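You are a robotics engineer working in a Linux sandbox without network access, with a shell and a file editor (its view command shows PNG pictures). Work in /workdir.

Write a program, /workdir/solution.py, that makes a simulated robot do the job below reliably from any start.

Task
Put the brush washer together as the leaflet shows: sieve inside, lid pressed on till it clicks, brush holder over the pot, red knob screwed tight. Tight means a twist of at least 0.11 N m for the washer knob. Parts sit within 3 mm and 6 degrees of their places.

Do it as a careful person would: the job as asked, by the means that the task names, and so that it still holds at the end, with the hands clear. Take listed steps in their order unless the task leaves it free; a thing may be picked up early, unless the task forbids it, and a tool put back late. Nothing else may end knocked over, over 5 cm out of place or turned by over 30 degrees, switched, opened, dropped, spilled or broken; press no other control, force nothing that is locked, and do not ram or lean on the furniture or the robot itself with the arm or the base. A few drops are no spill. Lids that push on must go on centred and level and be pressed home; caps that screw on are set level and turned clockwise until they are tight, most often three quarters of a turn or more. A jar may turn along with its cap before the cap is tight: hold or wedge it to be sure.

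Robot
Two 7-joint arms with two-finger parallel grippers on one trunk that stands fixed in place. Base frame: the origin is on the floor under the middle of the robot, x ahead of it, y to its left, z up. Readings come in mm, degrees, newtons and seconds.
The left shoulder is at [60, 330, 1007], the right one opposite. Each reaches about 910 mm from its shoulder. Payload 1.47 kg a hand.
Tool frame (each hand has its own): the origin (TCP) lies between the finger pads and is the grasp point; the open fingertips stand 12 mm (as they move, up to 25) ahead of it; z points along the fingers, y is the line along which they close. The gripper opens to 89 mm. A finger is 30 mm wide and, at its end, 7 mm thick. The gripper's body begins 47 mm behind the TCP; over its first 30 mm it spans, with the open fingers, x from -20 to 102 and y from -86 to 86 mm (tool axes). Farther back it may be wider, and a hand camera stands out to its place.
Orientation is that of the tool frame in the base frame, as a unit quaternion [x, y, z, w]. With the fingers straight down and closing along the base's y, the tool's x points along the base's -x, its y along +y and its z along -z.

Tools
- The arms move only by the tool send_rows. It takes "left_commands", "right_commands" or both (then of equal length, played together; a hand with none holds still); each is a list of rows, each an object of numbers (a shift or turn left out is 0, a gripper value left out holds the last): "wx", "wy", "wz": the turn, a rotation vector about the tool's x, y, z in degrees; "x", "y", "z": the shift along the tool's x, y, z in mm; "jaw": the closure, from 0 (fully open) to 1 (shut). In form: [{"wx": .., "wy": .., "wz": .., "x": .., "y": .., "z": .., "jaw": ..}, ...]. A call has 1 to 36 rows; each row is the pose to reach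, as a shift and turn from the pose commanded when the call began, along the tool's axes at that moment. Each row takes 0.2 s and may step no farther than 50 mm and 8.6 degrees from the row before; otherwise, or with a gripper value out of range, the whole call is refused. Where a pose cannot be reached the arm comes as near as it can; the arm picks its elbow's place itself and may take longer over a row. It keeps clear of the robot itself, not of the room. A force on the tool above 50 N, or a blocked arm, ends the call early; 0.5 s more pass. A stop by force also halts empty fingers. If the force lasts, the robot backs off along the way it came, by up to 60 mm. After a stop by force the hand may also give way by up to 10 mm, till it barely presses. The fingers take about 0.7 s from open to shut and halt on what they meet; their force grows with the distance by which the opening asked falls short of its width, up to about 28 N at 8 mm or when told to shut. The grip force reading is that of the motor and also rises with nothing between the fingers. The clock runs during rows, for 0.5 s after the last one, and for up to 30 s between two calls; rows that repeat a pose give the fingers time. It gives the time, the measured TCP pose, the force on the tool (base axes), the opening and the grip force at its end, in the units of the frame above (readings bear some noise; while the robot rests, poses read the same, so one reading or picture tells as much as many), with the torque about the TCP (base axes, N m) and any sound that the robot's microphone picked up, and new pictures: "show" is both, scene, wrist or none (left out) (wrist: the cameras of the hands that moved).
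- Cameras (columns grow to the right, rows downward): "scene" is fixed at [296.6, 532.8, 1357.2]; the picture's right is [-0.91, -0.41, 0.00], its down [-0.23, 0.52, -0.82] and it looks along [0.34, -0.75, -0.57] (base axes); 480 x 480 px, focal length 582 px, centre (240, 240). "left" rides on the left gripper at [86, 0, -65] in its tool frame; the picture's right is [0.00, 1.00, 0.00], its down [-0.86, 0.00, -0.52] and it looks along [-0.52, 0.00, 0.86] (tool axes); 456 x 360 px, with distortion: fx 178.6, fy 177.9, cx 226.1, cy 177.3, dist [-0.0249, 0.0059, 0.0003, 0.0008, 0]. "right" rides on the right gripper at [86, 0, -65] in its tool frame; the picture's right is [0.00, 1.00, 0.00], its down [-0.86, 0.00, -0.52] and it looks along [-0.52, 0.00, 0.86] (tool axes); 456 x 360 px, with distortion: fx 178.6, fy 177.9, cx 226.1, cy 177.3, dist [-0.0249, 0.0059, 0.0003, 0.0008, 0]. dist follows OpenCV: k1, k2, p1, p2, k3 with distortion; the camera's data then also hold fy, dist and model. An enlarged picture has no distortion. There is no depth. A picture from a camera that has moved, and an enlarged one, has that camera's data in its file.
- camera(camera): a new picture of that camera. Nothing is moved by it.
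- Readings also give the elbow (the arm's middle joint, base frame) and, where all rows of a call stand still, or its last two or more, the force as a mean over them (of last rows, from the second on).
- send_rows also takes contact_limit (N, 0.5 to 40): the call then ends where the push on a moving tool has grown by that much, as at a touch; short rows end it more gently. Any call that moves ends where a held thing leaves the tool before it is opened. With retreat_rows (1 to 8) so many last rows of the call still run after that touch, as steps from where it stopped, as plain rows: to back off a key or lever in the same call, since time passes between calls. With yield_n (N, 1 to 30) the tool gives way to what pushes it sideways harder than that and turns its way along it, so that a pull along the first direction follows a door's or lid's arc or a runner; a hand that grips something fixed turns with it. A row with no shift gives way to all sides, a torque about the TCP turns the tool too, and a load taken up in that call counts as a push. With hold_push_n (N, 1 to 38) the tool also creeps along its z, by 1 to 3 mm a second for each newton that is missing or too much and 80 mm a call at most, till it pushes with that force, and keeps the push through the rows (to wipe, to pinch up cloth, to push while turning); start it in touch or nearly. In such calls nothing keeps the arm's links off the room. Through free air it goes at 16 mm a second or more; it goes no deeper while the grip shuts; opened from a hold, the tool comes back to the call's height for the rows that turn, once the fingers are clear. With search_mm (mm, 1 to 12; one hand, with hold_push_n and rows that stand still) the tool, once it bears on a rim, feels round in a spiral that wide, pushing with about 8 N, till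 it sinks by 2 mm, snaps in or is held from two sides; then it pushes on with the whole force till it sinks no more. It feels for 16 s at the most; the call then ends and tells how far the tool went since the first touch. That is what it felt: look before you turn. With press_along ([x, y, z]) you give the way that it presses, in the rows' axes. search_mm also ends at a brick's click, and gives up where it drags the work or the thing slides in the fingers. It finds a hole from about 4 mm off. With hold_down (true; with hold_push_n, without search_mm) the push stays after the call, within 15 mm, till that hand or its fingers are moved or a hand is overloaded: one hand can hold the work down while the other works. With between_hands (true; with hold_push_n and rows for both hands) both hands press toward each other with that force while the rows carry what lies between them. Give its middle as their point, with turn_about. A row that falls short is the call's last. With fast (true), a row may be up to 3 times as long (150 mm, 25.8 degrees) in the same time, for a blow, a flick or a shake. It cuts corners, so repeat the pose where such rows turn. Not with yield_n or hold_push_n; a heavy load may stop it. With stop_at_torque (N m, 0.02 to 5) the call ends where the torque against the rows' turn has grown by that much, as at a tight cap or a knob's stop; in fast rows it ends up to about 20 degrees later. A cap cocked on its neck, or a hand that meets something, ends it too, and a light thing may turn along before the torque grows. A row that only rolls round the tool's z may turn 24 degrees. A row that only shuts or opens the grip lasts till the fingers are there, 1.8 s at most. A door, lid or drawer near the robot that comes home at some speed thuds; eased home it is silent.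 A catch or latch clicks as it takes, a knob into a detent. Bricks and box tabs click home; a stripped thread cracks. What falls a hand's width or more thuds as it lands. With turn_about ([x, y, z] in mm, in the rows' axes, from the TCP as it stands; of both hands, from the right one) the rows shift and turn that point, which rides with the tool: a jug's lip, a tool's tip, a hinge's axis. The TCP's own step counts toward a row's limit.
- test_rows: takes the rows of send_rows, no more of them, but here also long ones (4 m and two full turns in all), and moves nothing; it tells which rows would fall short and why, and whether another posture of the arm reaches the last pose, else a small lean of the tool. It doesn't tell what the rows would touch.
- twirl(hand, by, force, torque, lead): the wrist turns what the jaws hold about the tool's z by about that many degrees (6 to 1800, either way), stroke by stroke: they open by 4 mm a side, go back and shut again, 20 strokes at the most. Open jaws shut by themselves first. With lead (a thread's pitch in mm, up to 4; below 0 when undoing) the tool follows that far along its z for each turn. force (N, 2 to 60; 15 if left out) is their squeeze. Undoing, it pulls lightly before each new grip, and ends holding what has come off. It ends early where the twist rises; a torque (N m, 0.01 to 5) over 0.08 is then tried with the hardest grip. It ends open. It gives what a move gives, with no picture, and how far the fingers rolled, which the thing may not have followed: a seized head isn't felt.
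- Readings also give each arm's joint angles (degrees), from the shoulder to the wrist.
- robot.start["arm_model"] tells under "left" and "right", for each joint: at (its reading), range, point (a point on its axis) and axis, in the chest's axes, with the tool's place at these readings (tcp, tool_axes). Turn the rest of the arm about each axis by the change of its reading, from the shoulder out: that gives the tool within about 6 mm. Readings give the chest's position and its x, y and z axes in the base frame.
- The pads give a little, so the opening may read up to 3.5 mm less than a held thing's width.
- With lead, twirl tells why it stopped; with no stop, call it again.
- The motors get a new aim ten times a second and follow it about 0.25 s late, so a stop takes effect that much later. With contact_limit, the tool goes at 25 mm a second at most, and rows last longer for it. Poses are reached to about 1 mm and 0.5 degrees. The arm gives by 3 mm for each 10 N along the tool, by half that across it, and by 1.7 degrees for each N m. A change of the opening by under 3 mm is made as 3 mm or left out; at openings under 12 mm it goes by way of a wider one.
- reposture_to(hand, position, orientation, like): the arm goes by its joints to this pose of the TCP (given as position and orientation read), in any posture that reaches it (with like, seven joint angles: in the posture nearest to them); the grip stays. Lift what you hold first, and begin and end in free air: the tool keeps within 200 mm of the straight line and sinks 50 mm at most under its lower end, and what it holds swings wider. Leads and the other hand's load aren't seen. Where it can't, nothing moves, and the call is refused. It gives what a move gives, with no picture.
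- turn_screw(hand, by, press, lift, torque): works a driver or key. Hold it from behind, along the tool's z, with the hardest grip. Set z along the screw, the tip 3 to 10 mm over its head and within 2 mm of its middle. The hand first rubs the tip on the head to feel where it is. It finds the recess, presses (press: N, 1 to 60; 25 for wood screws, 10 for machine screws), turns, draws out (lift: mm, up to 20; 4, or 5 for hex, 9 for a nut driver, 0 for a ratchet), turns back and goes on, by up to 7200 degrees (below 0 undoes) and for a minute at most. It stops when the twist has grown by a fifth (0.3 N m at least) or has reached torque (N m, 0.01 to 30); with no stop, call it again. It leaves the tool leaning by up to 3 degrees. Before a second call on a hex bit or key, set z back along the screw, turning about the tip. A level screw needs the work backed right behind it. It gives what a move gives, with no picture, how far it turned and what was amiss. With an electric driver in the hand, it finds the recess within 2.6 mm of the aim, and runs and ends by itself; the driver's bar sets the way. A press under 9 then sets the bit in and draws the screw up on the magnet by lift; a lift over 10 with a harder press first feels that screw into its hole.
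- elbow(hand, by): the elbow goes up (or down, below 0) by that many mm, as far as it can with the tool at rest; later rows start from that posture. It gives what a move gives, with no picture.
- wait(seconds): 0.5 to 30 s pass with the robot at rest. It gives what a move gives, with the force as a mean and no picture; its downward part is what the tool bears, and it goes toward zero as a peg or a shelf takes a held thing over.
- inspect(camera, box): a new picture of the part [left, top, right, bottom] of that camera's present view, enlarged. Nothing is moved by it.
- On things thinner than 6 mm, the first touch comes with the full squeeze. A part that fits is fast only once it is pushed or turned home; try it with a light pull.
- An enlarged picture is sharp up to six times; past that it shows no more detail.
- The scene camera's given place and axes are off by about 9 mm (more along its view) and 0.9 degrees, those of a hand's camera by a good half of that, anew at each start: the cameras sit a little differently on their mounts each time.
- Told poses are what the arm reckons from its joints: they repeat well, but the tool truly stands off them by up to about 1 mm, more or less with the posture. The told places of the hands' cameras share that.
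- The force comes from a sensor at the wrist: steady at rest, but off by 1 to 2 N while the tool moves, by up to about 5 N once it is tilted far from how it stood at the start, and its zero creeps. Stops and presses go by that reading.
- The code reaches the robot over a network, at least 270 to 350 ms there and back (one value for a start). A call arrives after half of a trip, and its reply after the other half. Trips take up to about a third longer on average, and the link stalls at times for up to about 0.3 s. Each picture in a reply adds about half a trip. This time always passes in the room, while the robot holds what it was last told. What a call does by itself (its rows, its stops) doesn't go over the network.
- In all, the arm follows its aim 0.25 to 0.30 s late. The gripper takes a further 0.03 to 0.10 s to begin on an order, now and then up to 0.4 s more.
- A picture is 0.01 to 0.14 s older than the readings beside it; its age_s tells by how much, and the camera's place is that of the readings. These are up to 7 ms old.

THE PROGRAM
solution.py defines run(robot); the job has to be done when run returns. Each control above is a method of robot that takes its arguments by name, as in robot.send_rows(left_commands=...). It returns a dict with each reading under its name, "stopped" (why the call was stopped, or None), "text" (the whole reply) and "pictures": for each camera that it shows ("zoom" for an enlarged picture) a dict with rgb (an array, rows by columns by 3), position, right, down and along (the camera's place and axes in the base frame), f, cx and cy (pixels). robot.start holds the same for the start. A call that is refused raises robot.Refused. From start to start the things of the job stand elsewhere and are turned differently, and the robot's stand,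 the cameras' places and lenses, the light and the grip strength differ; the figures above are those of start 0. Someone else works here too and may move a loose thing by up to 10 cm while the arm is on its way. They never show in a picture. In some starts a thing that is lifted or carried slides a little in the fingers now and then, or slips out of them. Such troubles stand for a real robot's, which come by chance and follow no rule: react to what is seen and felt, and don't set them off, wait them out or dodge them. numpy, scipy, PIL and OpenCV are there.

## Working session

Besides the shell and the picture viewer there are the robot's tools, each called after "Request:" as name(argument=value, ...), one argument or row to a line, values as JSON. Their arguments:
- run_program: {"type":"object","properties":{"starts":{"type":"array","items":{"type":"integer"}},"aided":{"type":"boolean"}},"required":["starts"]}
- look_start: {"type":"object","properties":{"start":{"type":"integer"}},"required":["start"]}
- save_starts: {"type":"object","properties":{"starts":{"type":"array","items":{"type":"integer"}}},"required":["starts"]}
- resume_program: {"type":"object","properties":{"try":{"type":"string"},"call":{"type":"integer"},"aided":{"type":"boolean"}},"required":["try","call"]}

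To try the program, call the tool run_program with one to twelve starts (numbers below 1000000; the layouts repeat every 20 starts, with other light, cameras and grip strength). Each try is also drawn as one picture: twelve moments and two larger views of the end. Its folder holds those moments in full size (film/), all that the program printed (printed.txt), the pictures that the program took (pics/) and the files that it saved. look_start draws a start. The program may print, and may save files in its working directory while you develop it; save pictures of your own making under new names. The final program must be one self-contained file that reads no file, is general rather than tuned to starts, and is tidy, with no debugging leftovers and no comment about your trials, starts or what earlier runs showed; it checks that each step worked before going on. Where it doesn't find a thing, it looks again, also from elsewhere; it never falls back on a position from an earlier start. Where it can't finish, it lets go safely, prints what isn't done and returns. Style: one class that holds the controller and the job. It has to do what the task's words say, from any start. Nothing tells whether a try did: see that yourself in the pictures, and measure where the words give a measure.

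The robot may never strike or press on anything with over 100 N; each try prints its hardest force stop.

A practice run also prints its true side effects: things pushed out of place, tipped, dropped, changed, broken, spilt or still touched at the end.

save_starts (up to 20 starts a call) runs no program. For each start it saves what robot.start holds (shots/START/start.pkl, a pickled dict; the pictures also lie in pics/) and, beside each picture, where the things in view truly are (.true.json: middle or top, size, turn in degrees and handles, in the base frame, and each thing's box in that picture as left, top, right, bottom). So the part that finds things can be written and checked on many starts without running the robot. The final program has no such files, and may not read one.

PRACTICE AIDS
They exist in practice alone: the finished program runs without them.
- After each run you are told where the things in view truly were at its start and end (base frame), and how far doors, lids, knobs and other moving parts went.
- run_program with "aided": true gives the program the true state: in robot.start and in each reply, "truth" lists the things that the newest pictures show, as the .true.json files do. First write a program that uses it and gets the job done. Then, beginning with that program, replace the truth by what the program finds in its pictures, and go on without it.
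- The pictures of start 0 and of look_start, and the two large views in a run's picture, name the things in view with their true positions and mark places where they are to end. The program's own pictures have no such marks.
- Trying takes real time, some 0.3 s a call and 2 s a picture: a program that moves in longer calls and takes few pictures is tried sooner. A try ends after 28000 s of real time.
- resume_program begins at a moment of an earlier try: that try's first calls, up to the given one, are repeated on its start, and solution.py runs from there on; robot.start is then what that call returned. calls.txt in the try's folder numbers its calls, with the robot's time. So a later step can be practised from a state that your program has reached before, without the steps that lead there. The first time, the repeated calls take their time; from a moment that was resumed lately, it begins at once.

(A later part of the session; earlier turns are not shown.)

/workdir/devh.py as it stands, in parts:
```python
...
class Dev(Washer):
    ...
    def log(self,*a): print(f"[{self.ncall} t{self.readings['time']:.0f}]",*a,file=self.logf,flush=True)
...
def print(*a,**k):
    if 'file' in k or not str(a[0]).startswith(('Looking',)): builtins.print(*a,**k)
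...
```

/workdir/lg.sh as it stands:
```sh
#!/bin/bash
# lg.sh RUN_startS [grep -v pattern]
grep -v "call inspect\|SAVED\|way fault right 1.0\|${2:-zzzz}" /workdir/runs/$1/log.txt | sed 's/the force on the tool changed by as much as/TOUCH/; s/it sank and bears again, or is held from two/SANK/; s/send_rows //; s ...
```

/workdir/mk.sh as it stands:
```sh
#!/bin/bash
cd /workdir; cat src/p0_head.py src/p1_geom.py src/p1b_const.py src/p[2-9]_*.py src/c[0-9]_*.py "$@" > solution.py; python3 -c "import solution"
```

Request:
run_program(
  starts=[202,166,206,207,208,209,210,211,212,213],
  aided=true,
)

```text
start 202: the program ran to its end; ended at 573 s after 227 calls; force stops 0; side effects: none; picture: runs/049_start202/film.png
truly, at the start (base frame, mm): brush washer pot middle [454.0, -223.0, 789.0], turned 92.0 degrees; washer sieve middle [478.0, 92.0, 800.0], turned -90.0 degrees; washer post middle [480.0, 180.0, 839.0], turned -90.0 degrees; brush holder middle [371.0, 195.0, 762.0], turned -144.0 degrees; splash lid middle [405.0, -12.0, 770.0], turned -90.0 degrees; washer knob middle [493.0, -38.0, 763.0], turned -125.0 degrees; washer parts board middle [440.0, 80.0, 765.0], turned -90.0 degrees; wide 26 mm flat paintbrush middle [594.0, 180.0, 756.0], turned 87.0 degrees; 6 mm round paintbrush middle [643.0, 205.0, 754.0], turned 89.0 degrees; brush washer leaflet middle [671.0, -184.0, 883.0], turned -92.0 degrees; plastic cup middle [734.0, 139.0, 786.0], turned -120.0 degrees; water mister trigger middle [820.0, 10.0, 930.0], turned to -0.0 degrees (shut 0.0, open 20.0); eraser middle [720.0, 270.0, 756.0], turned -20.0 degrees; pencil middle [663.0, 371.0, 753.0], turned -22.0 degrees
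truly, at the end (base frame, mm): brush washer pot middle [455.0, -223.0, 789.0], turned 92.0 degrees; washer sieve middle [455.0, -239.0, 803.0], turned -141.0 degrees; washer post middle [453.0, -170.0, 841.0], turned -89.0 degrees; brush holder middle [461.0, -221.0, 903.0], turned 92.0 degrees; splash lid middle [455.0, -239.0, 832.0], turned -124.0 degrees; washer knob middle [453.0, -171.0, 917.0], turned -32.0 degrees; jar lid middle [610.0, 675.0, 809.0], turned -16.0 degrees; ochre paint jar middle [610.0, 675.0, 781.0], turned -16.0 degrees; plastic plate middle [670.0, 500.0, 756.0], turned -90.0 degrees; pencil middle [663.0, 371.0, 753.0], turned -22.0 degrees
truly, parts that move: water mister trigger turns from 0 (shut) to 20 (open) degrees: -0 at the start, -0 to -0 on the way, -0 at the end
Done: the washer is put together.

start 166: the program ran to its end; ended at 567 s after 224 calls; force stops 0; side effects: none; picture: runs/049_start166/film.png
truly, at the start (base frame, mm): brush washer pot middle [572.0, -243.0, 789.0], turned -167.0 degrees; washer sieve middle [609.0, 37.0, 800.0], turned -90.0 degrees; washer post middle [610.0, 125.0, 839.0], turned -90.0 degrees; brush holder middle [483.0, 168.0, 762.0], turned -112.0 degrees; splash lid middle [482.0, -91.0, 769.0], turned 166.0 degrees; washer knob middle [613.0, -35.0, 763.0], turned 115.0 degrees; washer parts board middle [571.0, 25.0, 765.0], turned -90.0 degrees; wide 26 mm flat paintbrush middle [744.0, 130.0, 756.0], turned 87.0 degrees; 6 mm round paintbrush middle [793.0, 155.0, 754.0], turned 89.0 degrees; brush washer leaflet middle [808.0, -207.0, 883.0], turned -94.0 degrees
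truly, at the end (base frame, mm): brush washer pot middle [572.0, -242.0, 789.0], turned -167.0 degrees; washer sieve middle [588.0, -238.0, 803.0], turned -91.0 degrees; washer post middle [520.0, -254.0, 841.0], turned -168.0 degrees; brush holder middle [569.0, -237.0, 903.0], turned -168.0 degrees; splash lid middle [588.0, -239.0, 832.0], turned 148.0 degrees; washer knob middle [521.0, -254.0, 917.0], turned -169.0 degrees
Done: the washer is put together.

start 206: the program ran to its end; ended at 686 s after 277 calls; force stops 0; side effects: none; picture: runs/049_start206/film.png
truly, at the start (base frame, mm): brush washer pot middle [572.0, -243.0, 789.0], turned -167.0 degrees; washer sieve middle [609.0, 37.0, 800.0], turned -90.0 degrees; washer post middle [610.0, 125.0, 839.0], turned -90.0 degrees; brush holder middle [483.0, 168.0, 762.0], turned -112.0 degrees; splash lid middle [482.0, -91.0, 769.0], turned 166.0 degrees; washer knob middle [613.0, -35.0, 763.0], turned 115.0 degrees; washer parts board middle [571.0, 25.0, 765.0], turned -90.0 degrees
truly, at the end (base frame, mm): brush washer pot middle [572.0, -243.0, 789.0], turned -167.0 degrees; washer sieve middle [588.0, -239.0, 803.0], turned -130.0 degrees; washer post middle [520.0, -255.0, 841.0], turned -167.0 degrees; brush holder middle [568.0, -238.0, 903.0], turned -167.0 degrees; splash lid middle [587.0, -239.0, 832.0], turned 148.0 degrees; washer knob middle [521.0, -255.0, 917.0], turned -172.0 degrees
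Done: the washer is put together.

start 207: the program ran to its end; ended at 675 s after 261 calls; force stops 0; side effects: none; picture: runs/049_start207/film.png
truly, at the start (base frame, mm): brush washer pot middle [483.0, -277.0, 789.0], turned -150.0 degrees; washer sieve middle [516.0, 33.0, 800.0], turned -91.0 degrees; washer post middle [520.0, 121.0, 839.0], turned -91.0 degrees; brush holder middle [415.0, 84.0, 762.0], turned -91.0 degrees; splash lid middle [440.0, -69.0, 770.0], turned -91.0 degrees; washer knob middle [469.0, 107.0, 763.0], turned -65.0 degrees; washer parts board middle [477.0, 22.0, 765.0], turned -91.0 degrees; wide 26 mm flat paintbrush middle [644.0, 130.0, 756.0], turned 87.0 degrees; 6 mm round paintbrush middle [693.0, 155.0, 754.0], turned 89.0 degrees; plastic cup middle [784.0, 89.0, 786.0], turned -120.0 degrees; water mister trigger middle [870.0, -40.0, 930.0], turned to -0.0 degrees (shut 0.0, open 20.0); brush washer leaflet middle [716.0, -250.0, 883.0], turned -94.0 degrees; eraser middle [770.0, 220.0, 756.0], turned -20.0 degrees; water mister middle [870.0, -70.0, 862.0], turned -90.0 degrees; pencil middle [713.0, 320.0, 753.0], turned -22.0 degrees
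truly, at the end (base frame, mm): brush washer pot middle [472.0, -285.0, 789.0], turned -151.0 degrees; washer sieve middle [487.0, -276.0, 803.0], turned -124.0 degrees; washer post middle [425.0, -311.0, 841.0], turned -61.0 degrees; brush holder middle [467.0, -281.0, 904.0], turned -151.0 degrees; splash lid middle [486.0, -277.0, 832.0], turned -112.0 degrees; washer knob middle [426.0, -310.0, 917.0], turned 140.0 degrees
truly, parts that move: water mister trigger turns from 0 (shut) to 20 (open) degrees: -0 at the start, -0 to -0 on the way, -0 at the end
Done: the washer is put together.

start 208: the program ran to its end; ended at 691 s after 285 calls; force stops 0; side effects: none; picture: runs/049_start208/film.png
truly, at the start (base frame, mm): brush washer pot middle [520.0, -184.0, 789.0], turned -179.0 degrees; washer sieve middle [571.0, 148.0, 800.0], turned -96.0 degrees; washer post middle [582.0, 235.0, 839.0], turned -96.0 degrees; brush holder middle [432.0, 193.0, 761.0], turned -85.0 degrees; splash lid middle [476.0, 4.0, 770.0], turned 87.0 degrees; washer knob middle [584.0, 74.0, 763.0], turned 107.0 degrees; washer parts board middle [532.0, 140.0, 765.0], turned -96.0 degrees; brush washer leaflet middle [771.0, -142.0, 883.0], turned -89.0 degrees; wide 26 mm flat paintbrush middle [694.0, 230.0, 756.0], turned 87.0 degrees
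truly, at the end (base frame, mm): brush washer pot middle [520.0, -184.0, 789.0], turned -179.0 degrees; washer sieve middle [535.0, -185.0, 803.0], turned -109.0 degrees; washer post middle [467.0, -185.0, 841.0], turned -180.0 degrees; brush holder middle [518.0, -178.0, 903.0], turned -179.0 degrees; splash lid middle [536.0, -184.0, 832.0], turned 69.0 degrees; washer knob middle [467.0, -185.0, 917.0], turned 120.0 degrees
truly, parts that move: water mister trigger turns from 0 (shut) to 20 (open) degrees: -0 at the start, -0 to -0 on the way, -0 at the end
Done: the washer is put together.

start 209: the program ran to its end; ended at 649 s after 256 calls; force stops 0; side effects: none; picture: runs/049_start209/film.png
truly, at the start (base frame, mm): brush washer pot middle [469.0, -169.0, 789.0], turned 94.0 degrees; washer sieve middle [528.0, 138.0, 800.0], turned -88.0 degrees; washer post middle [526.0, 226.0, 839.0], turned -88.0 degrees; brush holder middle [380.0, 198.0, 761.0], turned -76.0 degrees; splash lid middle [459.0, 31.0, 770.0], turned -88.0 degrees; washer knob middle [487.0, 259.0, 763.0], turned 33.0 degrees; washer parts board middle [490.0, 124.0, 765.0], turned -88.0 degrees; brush washer leaflet middle [712.0, -144.0, 883.0], turned -90.0 degrees; wide 26 mm flat paintbrush middle [644.0, 230.0, 756.0], turned 87.0 degrees
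truly, at the end (base frame, mm): brush washer pot middle [470.0, -169.0, 789.0], turned 95.0 degrees; washer sieve middle [471.0, -184.0, 803.0], turned -140.0 degrees; washer post middle [465.0, -116.0, 841.0], turned -176.0 degrees; brush holder middle [475.0, -166.0, 904.0], turned 95.0 degrees; splash lid middle [471.0, -185.0, 832.0], turned -112.0 degrees; washer knob middle [464.0, -117.0, 917.0], turned -41.0 degrees
truly, parts that move: water mister trigger turns from 0 (shut) to 20 (open) degrees: -0 at the start, -0 to -0 on the way, -0 at the end
Done: the washer is put together.

start 210: the program ran to its end; ended at 665 s after 256 calls; force stops 0; side effects: none; picture: runs/049_start210/film.png
truly, at the start (base frame, mm): brush washer pot middle [532.0, -174.0, 789.0], turned -57.0 degrees; washer sieve middle [578.0, 142.0, 800.0], turned -90.0 degrees; washer post middle [580.0, 230.0, 839.0], turned -90.0 degrees; brush holder middle [482.0, 235.0, 762.0], turned -61.0 degrees; splash lid middle [446.0, 72.0, 770.0], turned -113.0 degrees; washer knob middle [618.0, -13.0, 763.0], turned -20.0 degrees; washer parts board middle [540.0, 130.0, 765.0], turned -90.0 degrees; wide 26 mm flat paintbrush middle [694.0, 230.0, 756.0], turned 87.0 degrees; brush washer leaflet middle [769.0, -155.0, 883.0], turned -89.0 degrees; 6 mm round paintbrush middle [743.0, 255.0, 754.0], turned 89.0 degrees
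truly, at the end (base frame, mm): brush washer pot middle [532.0, -173.0, 789.0], turned -57.0 degrees; washer sieve middle [524.0, -161.0, 803.0], turned 63.0 degrees; washer post middle [561.0, -218.0, 841.0], turned -57.0 degrees; brush holder middle [528.0, -178.0, 903.0], turned -57.0 degrees; splash lid middle [523.0, -160.0, 832.0], turned -139.0 degrees; washer knob middle [560.0, -217.0, 917.0], turned -95.0 degrees
truly, parts that move: water mister trigger turns from 0 (shut) to 20 (open) degrees: -0 at the start, -0 to -0 on the way, -0 at the end
Done: the washer is put together.

start 211: the program ran to its end; ended at 592 s after 241 calls; force stops 0; side effects: none; picture: runs/049_start211/film.png
truly, at the start (base frame, mm): brush washer pot middle [529.0, -176.0, 789.0], turned -179.0 degrees; washer sieve middle [578.0, 142.0, 800.0], turned -90.0 degrees; washer post middle [580.0, 230.0, 839.0], turned -90.0 degrees; brush holder middle [476.0, 190.0, 762.0], turned -90.0 degrees; splash lid middle [475.0, 28.0, 770.0], turned 107.0 degrees; washer knob middle [579.0, 8.0, 763.0], turned 25.0 degrees; washer parts board middle [540.0, 130.0, 765.0], turned -90.0 degrees; wide 26 mm flat paintbrush middle [694.0, 230.0, 756.0], turned 87.0 degrees; 6 mm round paintbrush middle [743.0, 255.0, 754.0], turned 89.0 degrees
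truly, at the end (base frame, mm): brush washer pot middle [529.0, -176.0, 789.0], turned -179.0 degrees; washer sieve middle [545.0, -176.0, 803.0], turned -104.0 degrees; washer post middle [476.0, -177.0, 841.0], turned -179.0 degrees; brush holder middle [527.0, -169.0, 903.0], turned -178.0 degrees; splash lid middle [545.0, -175.0, 832.0], turned 78.0 degrees; washer knob middle [477.0, -177.0, 917.0], turned 5.0 degrees
Done: the washer is put together.

start 212: the program ran to its end; ended at 637 s after 247 calls; force stops 0; side effects: none; picture: runs/049_start212/film.png
truly, at the start (base frame, mm): brush washer pot middle [521.0, -210.0, 789.0], turned 32.0 degrees; washer sieve middle [578.0, 92.0, 800.0], turned -90.0 degrees; washer post middle [580.0, 180.0, 839.0], turned -90.0 degrees; brush holder middle [468.0, 202.0, 762.0], turned 116.0 degrees; splash lid middle [465.0, -31.0, 770.0], turned 70.0 degrees; washer knob middle [595.0, -37.0, 763.0], turned 135.0 degrees; washer parts board middle [540.0, 80.0, 765.0], turned -90.0 degrees; brush washer leaflet middle [772.0, -158.0, 883.0], turned -90.0 degrees
truly, at the end (base frame, mm): brush washer pot middle [516.0, -216.0, 789.0], turned 31.0 degrees; washer sieve middle [503.0, -225.0, 803.0], turned 150.0 degrees; washer post middle [561.0, -188.0, 841.0], turned -149.0 degrees; brush holder middle [520.0, -220.0, 903.0], turned 32.0 degrees; splash lid middle [502.0, -225.0, 832.0], turned 41.0 degrees; washer knob middle [560.0, -189.0, 917.0], turned 134.0 degrees
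truly, parts that move: water mister trigger turns from 0 (shut) to 20 (open) degrees: -0 at the start, -0 to -0 on the way, -0 at the end
Done: the washer is put together.

start 213: the program ran to its end; ended at 581 s after 233 calls; force stops 0; side effects: none; picture: runs/049_start213/film.png
truly, at the start (base frame, mm): brush washer pot middle [558.0, -219.0, 789.0], turned 70.0 degrees; washer sieve middle [633.0, 89.0, 800.0], turned -89.0 degrees; washer post middle [633.0, 177.0, 839.0], turned -89.0 degrees; brush holder middle [530.0, 136.0, 762.0], turned -89.0 degrees; splash lid middle [561.0, -16.0, 770.0], turned -89.0 degrees; washer knob middle [647.0, 19.0, 763.0], turned 105.0 degrees; washer parts board middle [595.0, 76.0, 765.0], turned -89.0 degrees; wide 26 mm flat paintbrush middle [744.0, 180.0, 756.0], turned 87.0 degrees
truly, at the end (base frame, mm): brush washer pot middle [558.0, -219.0, 789.0], turned 70.0 degrees; washer sieve middle [553.0, -234.0, 803.0], turned -109.0 degrees; washer post middle [577.0, -169.0, 841.0], turned -20.0 degrees; brush holder middle [565.0, -219.0, 903.0], turned 70.0 degrees; splash lid middle [553.0, -234.0, 832.0], turned -109.0 degrees; washer knob middle [576.0, -170.0, 917.0], turned 117.0 degrees
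truly, parts that move: water mister trigger turns from 0 (shut) to 20 (open) degrees: -0 at the start, -0 to -0 on the way, -0 at the end
Done: the washer is put together.
```

```bash
cd /workdir; python3 sm.py 049 | cut -c1-140; for s in 207 212; do echo == $s; grep -h "pin pot" runs/049_start$s/log.txt | sed 's/  */ /g' | awk '{printf "%s %s | ", $1,$9} END{print ""}'; done
```

```text
049_start166
   [27 t43] held 0.79 [-0.9, -0.2, 3.5, 0.0, -0.3, 0.0]
   [224 t567] END ['sieve', 'lid', 'post', 'holder', 'knob'] True
049_start202
   [22 t36] held 0.72 [0.3, 0.0, -3.4, 0.1, -0.3, 0.0]
   [136 t257] held 0.59 [-1.3, 0.2, 0.3, 0.0, -0.2, 0.0]
   [227 t573] END ['sieve', 'lid', 'post', 'holder', 'knob'] True
049_start206
   [16 t27] pin sieve f2 s0.43 l0.1/0 ERR 83.02 -3.53 -0.  
   [16 t27] SETBACK the sieve is not where it was
   [44 t96] call send_rows right the held thing left the tool at 584.0,-18.0,884.0 y156.9 l179.9 gap 0.0 h 40.9
   [44 t96] SETBACK the sieve has slipped
   [106 t217] held 0.54 [-0.3, 0.0, 7.2, -0.1, 0.1, 0.0]
   [161 t323] held 0.86 [-1.1, 0.1, 5.3, -0.1, -7.0, 0.3]
   [277 t686] END ['sieve', 'lid', 'post', 'holder', 'knob'] True
049_start207
   [111 t222] call send_rows right the held thing left the tool at 471.9,7.4,827.5 y82.0 l179.9 gap 0.0 h -97.6
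   [111 t222] SETBACK the holder has slipped
   [147 t308] held 0.84 [-0.5, -0.1, 2.9, -0.0, -3.6, -0.1]
   [261 t675] END ['sieve', 'lid', 'post', 'holder', 'knob'] True
049_start208
   [23 t47] call send_rows right the held thing left the tool at 548.3,-240.1,974.6 y150.7 l170.0 gap 0.0 h 131.1
   [23 t47] SETBACK the sieve has slipped
   [84 t160] SETBACK the post has slipped
   [166 t319] call send_rows right the held thing left the tool at 549.1,-47.6,866.2 y145.7 l177.9 gap 0.0 h -72.2
   [166 t319] SETBACK the knob has slipped
   [285 t691] END ['sieve', 'lid', 'post', 'holder', 'knob'] True
049_start209
   [138 t272] SETBACK the fingers missed the knob
   [256 t648] END ['sieve', 'lid', 'post', 'holder', 'knob'] True
049_start210
   [15 t23] pin sieve f2 s0.08 l0.0/0 ERR 27.04 74.45  0.02
   [15 t23] SETBACK the sieve is not where it was
   [160 t332] held 0.64 [-1.4, -0.1, 1.5, 0.0, 3.8, 0.0]
   [174 t358] held 0.59 [0.6, -0.1, 0.2, -0.0, 2.4, 0.0]
   [256 t665] END ['sieve', 'lid', 'post', 'holder', 'knob'] True
049_start211
   [241 t592] END ['sieve', 'lid', 'post', 'holder', 'knob'] True
049_start212
   [16 t25] pin sieve f2 s0.44 l0.1/0 ERR 68.36 -1.63  0.13
   [16 t25] SETBACK the sieve is not where it was
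   [247 t637] END ['sieve', 'lid', 'post', 'holder', 'knob'] True
049_start213
   [152 t282] held 0.62 [1.0, -0.0, -0.4, -0.0, 3.3, 0.0]
   [233 t580] END ['sieve', 'lid', 'post', 'holder', 'knob'] True
== 207
[29 482.9,-276.9,750.0 | [42 483.0,-276.6,750.2 | [58 482.9,-276.8,750.0 | [72 472.0,-284.8,750.1 | [87 471.6,-285.2,750.0 | [99 472.2,-285.2,750.1 | [158 471.3,-285.1,750.2 | [186 472.2,-284.3,750.1 | [209 471.9,-283.7,750.1 | [214 471.6,-284.6,749.8 | [227 471.4,-284.4,750.1 | [244 471.5,-283.9,750.0 | [249 471.7,-284.9,750.1 | [260 471.5,-285.3,750.1 | 
== 212
[46 522.5,-210.7,750.1 | [59 522.5,-210.7,750.2 | [74 522.4,-210.8,750.0 | [88 516.9,-216.5,750.2 | [103 516.7,-216.5,750.0 | [119 517.3,-216.8,750.2 | [146 517.3,-216.0,750.1 | [172 517.3,-217.0,750.1 | [195 516.8,-216.3,750.0 | [200 517.0,-216.3,750.1 | [213 516.9,-216.9,750.0 | [230 517.5,-216.8,750.1 | [235 517.1,-216.5,750.1 | [246 518.0,-216.4,750.1 | 
```

```bash
cd /workdir && W=190 ./lg.sh 049_start207 "survey" | awk -F'[][ ]' '($2>=45 && $2<=72)'; echo; W=190 ./lg.sh 049_start212 "survey" | awk -F'[][ ]' '($2>=66 && $2<=88)'; echo;  W=190 ./lg.sh 049_start211 "survey" | grep -A8 "pin pot" | grep -B3 -A6 "INSERT lid" | head -12
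```

```text
[45 t88] call reposture_to right F [-0.2, 0.2, 0.0] at 376.3,-60.7,856.1 y149.5 l179.6 gap 76.5
[47 t90] measure lid f8 score 0.88 n477 440.7,-69.0,756.4 y-0.0 l0.3 moved [ 0.6 0. 0.3 -0.2 -0.2 -0. ] ERR [0.65 0.04 0.94] yaw 0.0 tilt 0
[47 t90] pin lid f9 score 0.88 n477 440.6,-68.9,756.2 y-0.0 l0.1 moved [-0.1 0. 0.2 -0.1 -0.1 -0. ] ERR [0.56 0.09 0.7 ] yaw -0.0 tilt 0
[47 t90] plan lid right cost 4 take 440.5,-68.9,792.2 y150.0 l179.9 put 496.9,-268.6,853.5 y134.6 l180.0 0.1s
[53 t100] held f10 score 0.80 n210 moved [ 0.2 -0. 0. 0. -0.3 -0. ] ERR [ 0.14 -0.29 0.56] yaw 0.0 tilt 0
[58 t106] held f11 score 0.78 n636 moved [-0.2 0. 0.1 -0. -0.2 -0. ] ERR [-0.63 -0.49 0.15] yaw -0.0 tilt 0
[58 t106] pin pot f12 score 0.83 n546 482.9,-276.8,750.0 y-150.3 l0.1 moved [-0. -0.3 0. -0.1 -0. 0. ] ERR [-0.12 0.2 0.01] yaw -0.3 tilt 0
[62 t114] call right TOUCH F [-0.2, 0.2, -0.4] at 497.8,-269.3,863.6 y134.1 l179.9 gap 52.8 h 9.9
[63 t132] call right ['the right went: [-9.4, -7.6, 0.2]', 'push 8'] F [7.8, 4.4, 5.6] at 488.1,-276.5,855.5 y134.7 l179.3 gap 52.5 h 1.8
[63 t132] INSERT lid True h 1.7 [-8.46 -7.23 1.74 0.14 -0.79 0.1 ]
[64 t136] call right ['push 12'] F [5.8, 3.6, 11.8] at 488.3,-276.4,855.2 y134.7 l179.5 gap 52.5 h 1.5
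[65 t139] call right {'heard': 'snap'} ['push 24'] F [-0.2, 2.7, 24.1] at 488.9,-276.2,854.1 y134.7 l179.5 gap 52.5 h 0.4
[66 t142] call right ['push 1'] F [6.0, 2.4, 0.4] at 485.8,-277.1,854.2 y134.8 l179.7 gap 52.5 h 0.5
[66 t142] SNAP lid True h 0.4 [-11. -8.04 0.44 -0.2 -0.4 0.21]
[72 t148] pin pot f13 score 0.94 n484 472.0,-284.8,750.1 y-150.7 l0.1 moved [ 0.1 0.1 0.1 -0. -0.1 -0.3] ERR [-0.08 0.24 0.05] yaw 0.3 tilt 0
[72 t148] pin lid f14 score 0.82 n482 485.9,-276.9,818.4 y-45.7 l0.1 moved [-0. 0. 0.9 -0.1 -0.1 0. ] ERR [-0.12 0.11 0.9 ] yaw 0.0 tilt 0
[72 t148] ASSEMBLY lid True [0.03 0.9 0.14]
[72 t148] plan post right cost 10 take 518.8,121.0,884.4 y87.9 l179.9 put 424.8,-311.3,886.2 y119.3 l180.0 0.1s

[69 t144] held f15 score 0.75 n209 moved [-0.3 0.1 -0.1 -0.1 0. 0. ] ERR [ 0.48 -0.17 -0.14] yaw -0.0 tilt 7
[74 t149] held f16 score 0.77 n630 moved [-0.3 -0.1 0.2 0.2 -0.4 -0.1] ERR [ 0.63 -0.43 0.36] yaw 0.0 tilt 0
[74 t149] pin pot f17 score 0.82 n335 522.4,-210.8,750.0 y31.8 l0.1 moved [-0.1 -0.2 0. 0.1 -0.1 0. ] ERR [ 1.29 -0.86 0.04] yaw -0.2 tilt 0
[78 t158] call right TOUCH F [-0.1, 0.2, -0.7] at 509.1,-218.9,863.9 y46.7 l179.3 gap 52.7 h 9.8
[79 t176] call right ['the right went: [-6.7, -6.3, 0.0]', 'push 8'] F [1.1, 0.8, 8.7] at 502.6,-225.1,855.6 y45.7 l179.2 gap 52.7 h 1.5
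[79 t176] INSERT lid True h 1.4 [-6.37 -6.15 1.45 0.26 -0.21 -0.97]
[80 t180] call right ['push 12'] F [-0.9, 0.3, 12.6] at 503.2,-224.9,855.4 y45.7 l179.2 gap 52.7 h 1.3
[81 t183] call right {'heard': 'snap'} ['push 24'] F [-8.2, -0.2, 25.3] at 502.9,-224.7,854.2 y45.7 l179.2 gap 52.7 h 0.1
[82 t186] call right ['push 1'] F [4.0, 2.7, 1.1] at 502.7,-224.6,854.3 y45.8 l179.1 gap 52.7 h 0.2
[82 t186] SNAP lid True h 0.1 [-6.2 -5.62 0.15 0.3 -0.31 -0.86]
[88 t193] pin pot f18 score 0.96 n452 516.9,-216.5,750.2 y31.2 l0.1 moved [ 0.7 -0. 0.2 0. -0.1 -0.6] ERR [ 0.81 -0.48 0.16] yaw 0.2 tilt 0
[88 t193] pin lid f19 score 0.82 n466 502.9,-225.2,817.8 y-133.8 l0.3 moved [-0.3 -0.5 0.3 0.2 -0.2 0. ] ERR [ 0.81 -0.27 0.32] yaw -0.0 tilt 0
[88 t193] ASSEMBLY lid True [0.58 0.32 0.25]
[88 t193] plan post right cost 22 take 578.7,177.6,883.9 y86.5 l160.4 put 561.6,-189.4,885.9 y31.2 l160.0 0.2s

[55 t94] held f11 score 0.79 n645 moved [-0.3 -0. 0.2 -0. -0.2 -0. ] ERR [ 0.31 -0.02 0.76] yaw -0.0 tilt 0
[55 t94] pin pot f12 score 0.84 n529 529.2,-175.7,750.0 y-178.5 l0.1 moved [-0.3 0.4 0. -0.1 -0. 0.2] ERR [0.19 0.37 0.01] yaw 0.5 tilt 0
[59 t103] call right TOUCH F [-0.3, -0.3, 0.9] at 545.3,-174.7,855.8 y136.2 l179.4 gap 52.8 h 1.4
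[59 t103] INSERT lid True h 1.3 [ 0.6 -0.12 1.34 -0.01 -0.08 -0.16]
[60 t107] call right ['push 12'] F [-6.4, -2.3, 13.1] at 545.6,-174.7,855.6 y136.2 l179.4 gap 52.8 h 1.2
[61 t111] call right ['push 24'] F [-10.6, -4.6, 23.4] at 545.9,-174.6,855.1 y136.1 l179.5 gap 52.8 h 0.7
[62 t115] call right {'heard': 'snap'} ['push 38'] F [-20.2, -6.3, 38.9] at 545.1,-174.9,853.9 y136.1 l179.6 gap 52.8 h -0.5
[63 t118] call right ['push 1'] F [-0.7, 0.2, 0.0] at 545.1,-175.0,854.0 y136.1 l179.6 gap 52.8 h -0.4
[63 t118] SNAP lid True h -0.5 [ 0.56 -0.41 -0.46 0.01 -0.34 -0.26]
[69 t123] pin pot f13 score 0.94 n493 529.8,-175.6,750.1 y-178.6 l0.0 moved [-0. 0.5 0.1 -0. -0. -0.1] ERR [0.74 0.47 0.09] yaw 0.4 tilt 0
```

```bash
cd /workdir && python3 - <<'E'
import glob,re,numpy as np
n=0; rows=[]
for d in sorted(glob.glob('runs/03[5-9]_*')+glob.glob('runs/04[0-9]_*')):
    try: L=open(d+'/log.txt').read().split('\n')
    except: continue
    for i,l in enumerate(L):
        m=re.search(r'INSERT lid (\w+) h (\S+) \[(.*)\]',l)
        if m:
            n+=1; e=np.array(m[3].split(),float)
            if 'push 8' in L[i-1] or 'push 8' in L[i-2] or m[1]=='False':
                pre=[x for x in L[max(i-6,0):i] if 'ERR' in x]
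                errs=[np.array(re.search(r'ERR \[(.*?)\]',x)[1].split(),float) for x in pre[-2:]]
                rows.append((d[5:],m[1],m[2],e[:2].round(1),(errs[1]-errs[0])[:2].round(1) if len(errs)==2 else None))
print(n,len(rows))
for r in rows: print(*r)
E
```

```text
63 22
035_start135 True 1.1 [-0.7  0.3] [ 0.8 -0.7]
035_start138 True 1.7 [-0.1  3.6] [-1.6 -0.6]
036_start143 True 0.9 [-0.6  0.6] [ 0.6 -0.3]
036_start146 True 2.4 [ 0.3 -0.6] [-0.4  0.5]
040_start150 True 0.6 [0.8 0.7] [ 0.7 -0.1]
042_start156 True 1.1 [-2.8 -6. ] [-0.1 -0.6]
042_start159 True 1.7 [4.2 7.1] [ 0.3 -0.8]
042_start160 True 0.9 [-0.9  0.2] [-0.5  0.2]
042_start163 True 1.7 [ 0.4 -0.1] [1.6 1. ]
042_start164 True 0.7 [ 0.3 -0.4] [ 0.  -0.4]
045_start166 True 0.6 [ 0.4 -0.9] [-0.8  0.9]
045_start168 True 1.3 [ 0.7 -0.4] [-0.8  0.5]
045_start169 True 1.3 [-0.7 -0.1] [0.2 0.6]
048_start166 True 0.6 [ 0.  -0.8] [-0.3  1.3]
048_start200 True 1.3 [-0. -1.] [-0.3 -1.3]
048_start202 True 3.1 [ 0.1 -0.1] [0.1 0.4]
048_start203 True 1.2 [-0.1  0.6] [-0.2 -1. ]
049_start166 True 0.7 [ 0.6 -0.1] [-0.1  0. ]
049_start207 True 1.7 [-8.5 -7.2] [0.5 0.7]
049_start209 True 1.8 [ 0.9 -1.3] [-1.4  0.1]
049_start210 True 1.3 [-0.2  0.6] [ 0.8 -0.6]
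049_start212 True 1.4 [-6.4 -6.2] [ 0.7 -0.4]
```

```bash
cd /workdir && ./mk.sh tail.py && cat src/p0_head.py src/p1_geom.py src/p2_shapes.py src/c2_see.py tail.py
```

```text
"""Assembles the brush washer: sieve, lid, post, brush holder and knob.

Poses are 4 x 4 matrices in the base frame; lengths are in mm and angles in degrees.
"""
from contextlib import suppress
from functools import lru_cache
from itertools import chain, product
from types import SimpleNamespace as Record

import cv2
import numpy as np
from scipy.ndimage import maximum_filter1d
from scipy.spatial.transform import Rotation


# ---- geometry ----

def shift(x=0.0, y=0.0, z=0.0):
    pose = np.eye(4)
    pose[:3, 3] = x, y, z
    return pose


def turn(x=0.0, y=0.0, z=0.0):
    """The pose that turns by this rotation vector."""
    pose = np.eye(4)
    pose[:3, :3] = cv2.Rodrigues(np.radians([x, y, z]))[0]
    return pose


def inv(pose):
    back = np.eye(4)
    back[:3, :3] = pose[:3, :3].T
    back[:3, 3] = -pose[:3, 3] @ pose[:3, :3]
    return back


def apply(pose, points):
    return np.asarray(points, float) @ pose[:3, :3].T + pose[:3, 3]


def unit(vectors):
    return vectors / np.maximum(np.linalg.norm(vectors, axis=-1, keepdims=True), 1e-9)


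def rotvec(pose):
    return Rotation.from_matrix(pose[:3, :3]).as_rotvec(degrees=True)


def nudged(pose, step):
    """The pose shifted by step[:3] and turned about its origin by step[3:], in base axes."""
    moved = turn(*step[3:]) @ pose
    moved[:3, 3] = pose[:3, 3] + step[:3]
    return moved


def offset(start, end):
    """The step for which nudged(start, step) is end."""
    return np.r_[end[:3, 3] - start[:3, 3], rotvec(end @ inv(start))]


def swing(start, end):
    """The shortest turn from one direction to another, as a rotation vector."""
    axis = np.cross(start, end)
    return unit(axis) * np.degrees(np.arctan2(np.linalg.norm(axis), np.dot(start, end)))


def heading(pose):
    return np.degrees(np.arctan2(pose[1, 0], pose[0, 0]))


def lean(pose):
    return np.degrees(np.arccos(np.clip(pose[2, 2], -1, 1)))


def wrap(angle, period=360):
    return (angle + period / 2) % period - period / 2


def ring(radius, z, count=8, x=0.0):
    angles = np.arange(count) * 2 * np.pi / count
    return np.c_[x + radius * np.cos(angles), radius * np.sin(angles), np.full(count, z)]


def changed(record, **fields):
    """A copy of the record with other values in these fields."""
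    return Record(**{**vars(record), **fields})


UP = np.array([0.0, 0.0, 1.0])
DOWN = turn(y=180)
CORNERS = np.array([[1, 1], [1, -1], [-1, 1], [-1, -1]])


# ---- shapes ----

def bar(x, y, z, corner=0.0, hollow=False, edges="tbs"):
    """An upright prism over these ranges; edges names what shows: top, bottom, sides."""
    low, high = np.array([x, y, z], float).T
    return Record(middle=(low + high) / 2, half=(high - low) / 2, corner=corner,
                  hollow=hollow, edges=edges)


def square(side, z, x=0.0, **more):
    return bar((x - side / 2, x + side / 2), (-side / 2, side / 2), z, **more)


def disc(radius, z, x=0.0, y=0.0, **more):
    return bar((x - radius, x + radius), (y - radius, y + radius), z, corner=radius, **more)


def outline(prism, spacing):
    """Points round a prism at its middle height, and the outline's directions there."""
    core = prism.half[:2] - prism.corner
    points, ways = [], []
    for quarter in range(4):
        frame = turn(z=90 * quarter)[:3, :3]
        out, along = core[quarter % 2], core[1 - quarter % 2]
        count = int(np.ceil(2 * along / spacing - 1e-6))
        span = max(along - 0.6, 0.0)
        for at in (np.arange(count) + 0.5) / max(count, 1) * 2 - 1:
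            points.append(frame @ (out + prism.corner, at * span, 0))
            ways.append(frame[:, 1])
        rounded = prism.corner > core.min() / 4
        count = int(np.ceil(prism.corner * np.pi / 2 / spacing)) if rounded else 0
        for at in (np.arange(count) + 0.5) / max(count, 1) * np.pi / 2:
            cos, sin = np.cos(at), np.sin(at)
            points.append(frame @ (out + prism.corner * cos, along + prism.corner * sin, 0))
            ways.append(frame @ (-sin, cos, 0))
    return np.array(points) + prism.middle, np.array(ways)


def shape(*prisms):
    """A rigid shape, with points on its level edges and a cloud of points on its skin."""
    points, ways, cloud = [np.zeros((0, 3))], [np.zeros((0, 3))], []
    for prism in prisms:
        rim, along = outline(prism, np.clip(prism.half[:2].sum() / 18, 1.2, 8))
        for edge, side in ("t", 1), ("b", -1):
            if edge in prism.edges:
                points.append(rim + side * prism.half[2] * UP)
                ways.append(along)
        if not prism.hollow:
            rim = outline(prism, 9)[0]
            if not prism.corner:
                rim = np.vstack([rim, prism.middle + np.c_[CORNERS, np.zeros(4)] * prism.half])
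            for height in np.linspace(-1, 1, 2 + int(prism.half[2] / 5)):
                cloud.append(rim + height * prism.half[2] * UP)
    solids, cloud = [prism for prism in prisms if not prism.hollow], np.vstack(cloud)
    return Record(prisms=prisms, points=np.vstack(points), ways=np.vstack(ways),
                  cloud=cloud, low=cloud.min(0), high=cloud.max(0),
                  middles=np.array([p.middle for p in solids]),
                  cores=np.array([p.half - (p.corner, p.corner, 0) for p in solids]),
                  corners=np.array([p.corner for p in solids]))


def lying(form, pose):
    """A shape turned as in pose, lying on z = 0 with its middle over the origin."""
    cloud = apply(pose, form.cloud)
    return shift(*-apply(pose, (form.low + form.high) / 2)[:2], -cloud[:, 2].min()) @ pose


def past_corner(a, b):
    """The signed distance from a square corner, given those from its two sides."""
    return np.hypot(np.maximum(a, 0), np.maximum(b, 0)) + np.minimum(np.maximum(a, b), 0)


def distance(form, points):
    """The signed distance of points from a shape, in the shape's frame; holes count as filled."""
    beyond = np.abs(points[..., None, :] - form.middles) - form.cores
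    x, y, z = beyond[..., 0], beyond[..., 1], beyond[..., 2]
    return past_corner(past_corner(x, y) - form.corners, z).min(-1)


def edges(form, eye):
    """Points and directions of a shape's level edges and of its sides as seen from eye."""
    points, ways = [form.points], [form.ways]
    for prism in form.prisms:
        if "s" not in prism.edges:
            continue
        count = int(np.clip(prism.half[2] / 0.8, 3, 30))
        heights = ((np.arange(count) + 0.5) / count * 2 - 1) * (prism.half[2] - 0.6)
        pivots = prism.middle[:2] + CORNERS * (prism.half[:2] - prism.corner)
        rays = pivots - eye[:2]
        ranges = np.linalg.norm(rays, axis=1)
        if np.all(np.abs(eye[:2] - prism.middle[:2]) < prism.half[:2] + 2):
            continue
        ahead = np.arctan2(*(prism.middle[:2] - eye[:2])[::-1])
        bearings = (np.arctan2(rays[:, 1], rays[:, 0]) - ahead + np.pi) % (2 * np.pi) - np.pi
        for side in 1, -1:
            grazing = bearings + side * np.arcsin(np.minimum(prism.corner / ranges, 1))
            outer = np.argmax(side * grazing)
            angle = ahead + grazing[outer]
            foot = pivots[outer] + side * prism.corner * np.array([-np.sin(angle), np.cos(angle)])
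            points.append(np.c_[np.tile(foot, (count, 1)), prism.middle[2] + heights])
            ways.append(np.tile(UP, (count, 1)))
    return np.vstack(points), np.vstack(ways)


def unhidden(points, eye, bodies):
    """Which points no body hides from eye; bodies are pairs of a shape and its pose."""
    rays = unit(eye - points)
    ranges = np.linalg.norm(eye - points, axis=1) - 45
    free = np.ones(len(points), bool)
    for form, pose in bodies:
        starts, ways = apply(inv(pose), points), rays @ pose[:3, :3]
        gone = np.full(len(points), 0.4)
        going = np.flatnonzero(free)
        while len(going):
            gap = distance(form, starts[going] + gone[going, None] * ways[going])
            free[going[gap < -0.1]] = False
            gone[going] += np.maximum(gap, 0.5 + 0.06 * gone[going])
            going = going[free[going] & (gone[going] < ranges[going])]
    return free


def separation(first, second, enough=30.0):
    """The least distance between two bodies, as far as it is under enough."""
    least = enough
    for (form, pose), (other, place) in (first, second), (second, first):
        points = apply(inv(pose) @ place, other.cloud)
        near = np.all((points > form.low - enough) & (points < form.high + enough), axis=1)
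        least = distance(form, points[near]).min(initial=least)
    return least

    # ---- cameras ----

    def look(self, hand, points, margin=6.0):
        """An enlarged view of these points and so many mm round them, or None if out of sight."""
        lens = self.start["pictures"][hand]
        camera = self.tool(hand) @ self.mount[hand]
        local = apply(inv(camera), points)
        local = local[local[:, 2] > 20]
        if not len(local):
            return None
        rays = np.clip(local[:, :2] / local[:, 2:], -1.5, 1.5)
        rays *= 1 + lens["dist"][0] * np.sum(rays ** 2, axis=1, keepdims=True)
        pixels = rays * lens["f"] + (lens["cx"], lens["cy"])
        size = np.array(lens["rgb"].shape[1::-1])
        rim = margin * lens["f"] / local[:, 2].min()
        low, high = np.clip(pixels.min(0) - rim, 0, size), np.clip(pixels.max(0) + rim, 0, size)
        if np.any(high - low < 2):
            return None
        half = size * np.clip(((high - low) / size).max(), 1 / 6, 1) / 2
        middle = np.clip((low + high) / 2, half, size - half)
        box = np.round(np.r_[middle - half, middle + half]).astype(int).tolist()
        picture = self.call("inspect", camera=hand, box=box)["pictures"]["zoom"]
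        loads = [(THINGS[self.held.name].form, self.load_pose())] if self.held else []
        return make_view(picture, camera, [*map(self.hand_body, HANDS), *loads])

    def calibrate(self, hand):
        """Finds where the hand's camera truly sits, from how it sees the open fingers."""
        form = open_fingers()
        self.open_to(hand, 89)
        tool = self.tool(hand)
        view = self.look(hand, apply(tool, form.points), margin=14)
        trials, blurs = [], (3, 2, 1.2, 0.6, 0.3, 0.2, 0.1)
        for depth, step in product(range(-24, 25, 6), [(0, 0), (5, 0), (-5, 0), (0, 5), (0, -5)]):
            guess = changed(view, pose=CAMERA @ shift(*step, depth), hands=[], slack=(8, 0.4))
            trials.append(fit([guess], form, np.eye(4), [1e-3] * 6, blurs))
        best = max(trials, key=lambda trial: trial.score)
        if best.score > 0.8:
            self.mount[hand] = best.views[0].pose


def run(robot):
    Washer(robot).do_job()
```

```bash
cd /workdir && python3 - <<'E'
import ast,re,collections
s=open('solution.py').read(); t=ast.parse(s)
print(len(s.split('\n')),'lines; long:',[i+1 for i,l in enumerate(s.split('\n')) if len(l)>100])
names=[n.name for n in ast.walk(t) if isinstance(n,(ast.FunctionDef,ast.ClassDef))]
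for n in t.body:
    if isinstance(n,ast.Assign): names+=[x.id for tg in n.targets for x in ast.walk(tg) if isinstance(x,ast.Name)]
    if isinstance(n,(ast.Import,ast.ImportFrom)): names+=[a.asname or a.name for a in n.names]
words=collections.Counter(re.findall(r'\w+',s))
print('unused:',[n for n in names if words[n]<2])
print('classes:',[n.name for n in ast.walk(t) if isinstance(n,ast.ClassDef)])
for f in ast.walk(t):
    if isinstance(f,ast.FunctionDef):
        st={x.id for x in ast.walk(f) if isinstance(x,ast.Name) and isinstance(x.ctx,ast.Store)}|{a.arg for a in f.args.args}
        ld={x.id for x in ast.walk(f) if isinstance(x,ast.Name) and isinstance(x.ctx,ast.Load)}
        if st-ld-{'_','self'}: print('unused local',f.name,st-ld-{'_','self'})
print([w for w in ('truth','open(','pickle','imwrite','trial run','debug','TODO','sleep') if w in s])
E
```

```text
1883 lines; long: []
unused: ['run', '__init__']
classes: ['Setback', 'Washer']
[]
```

```bash
cd /workdir && cp solution.py keep/sol_ctx9_a.py && rm -rf keep/src_ctx9_a && cp -r src keep/src_ctx9_a && md5sum solution.py
```

```text
a6796bb5400c287c46b5afebdd3118e9  solution.py
```

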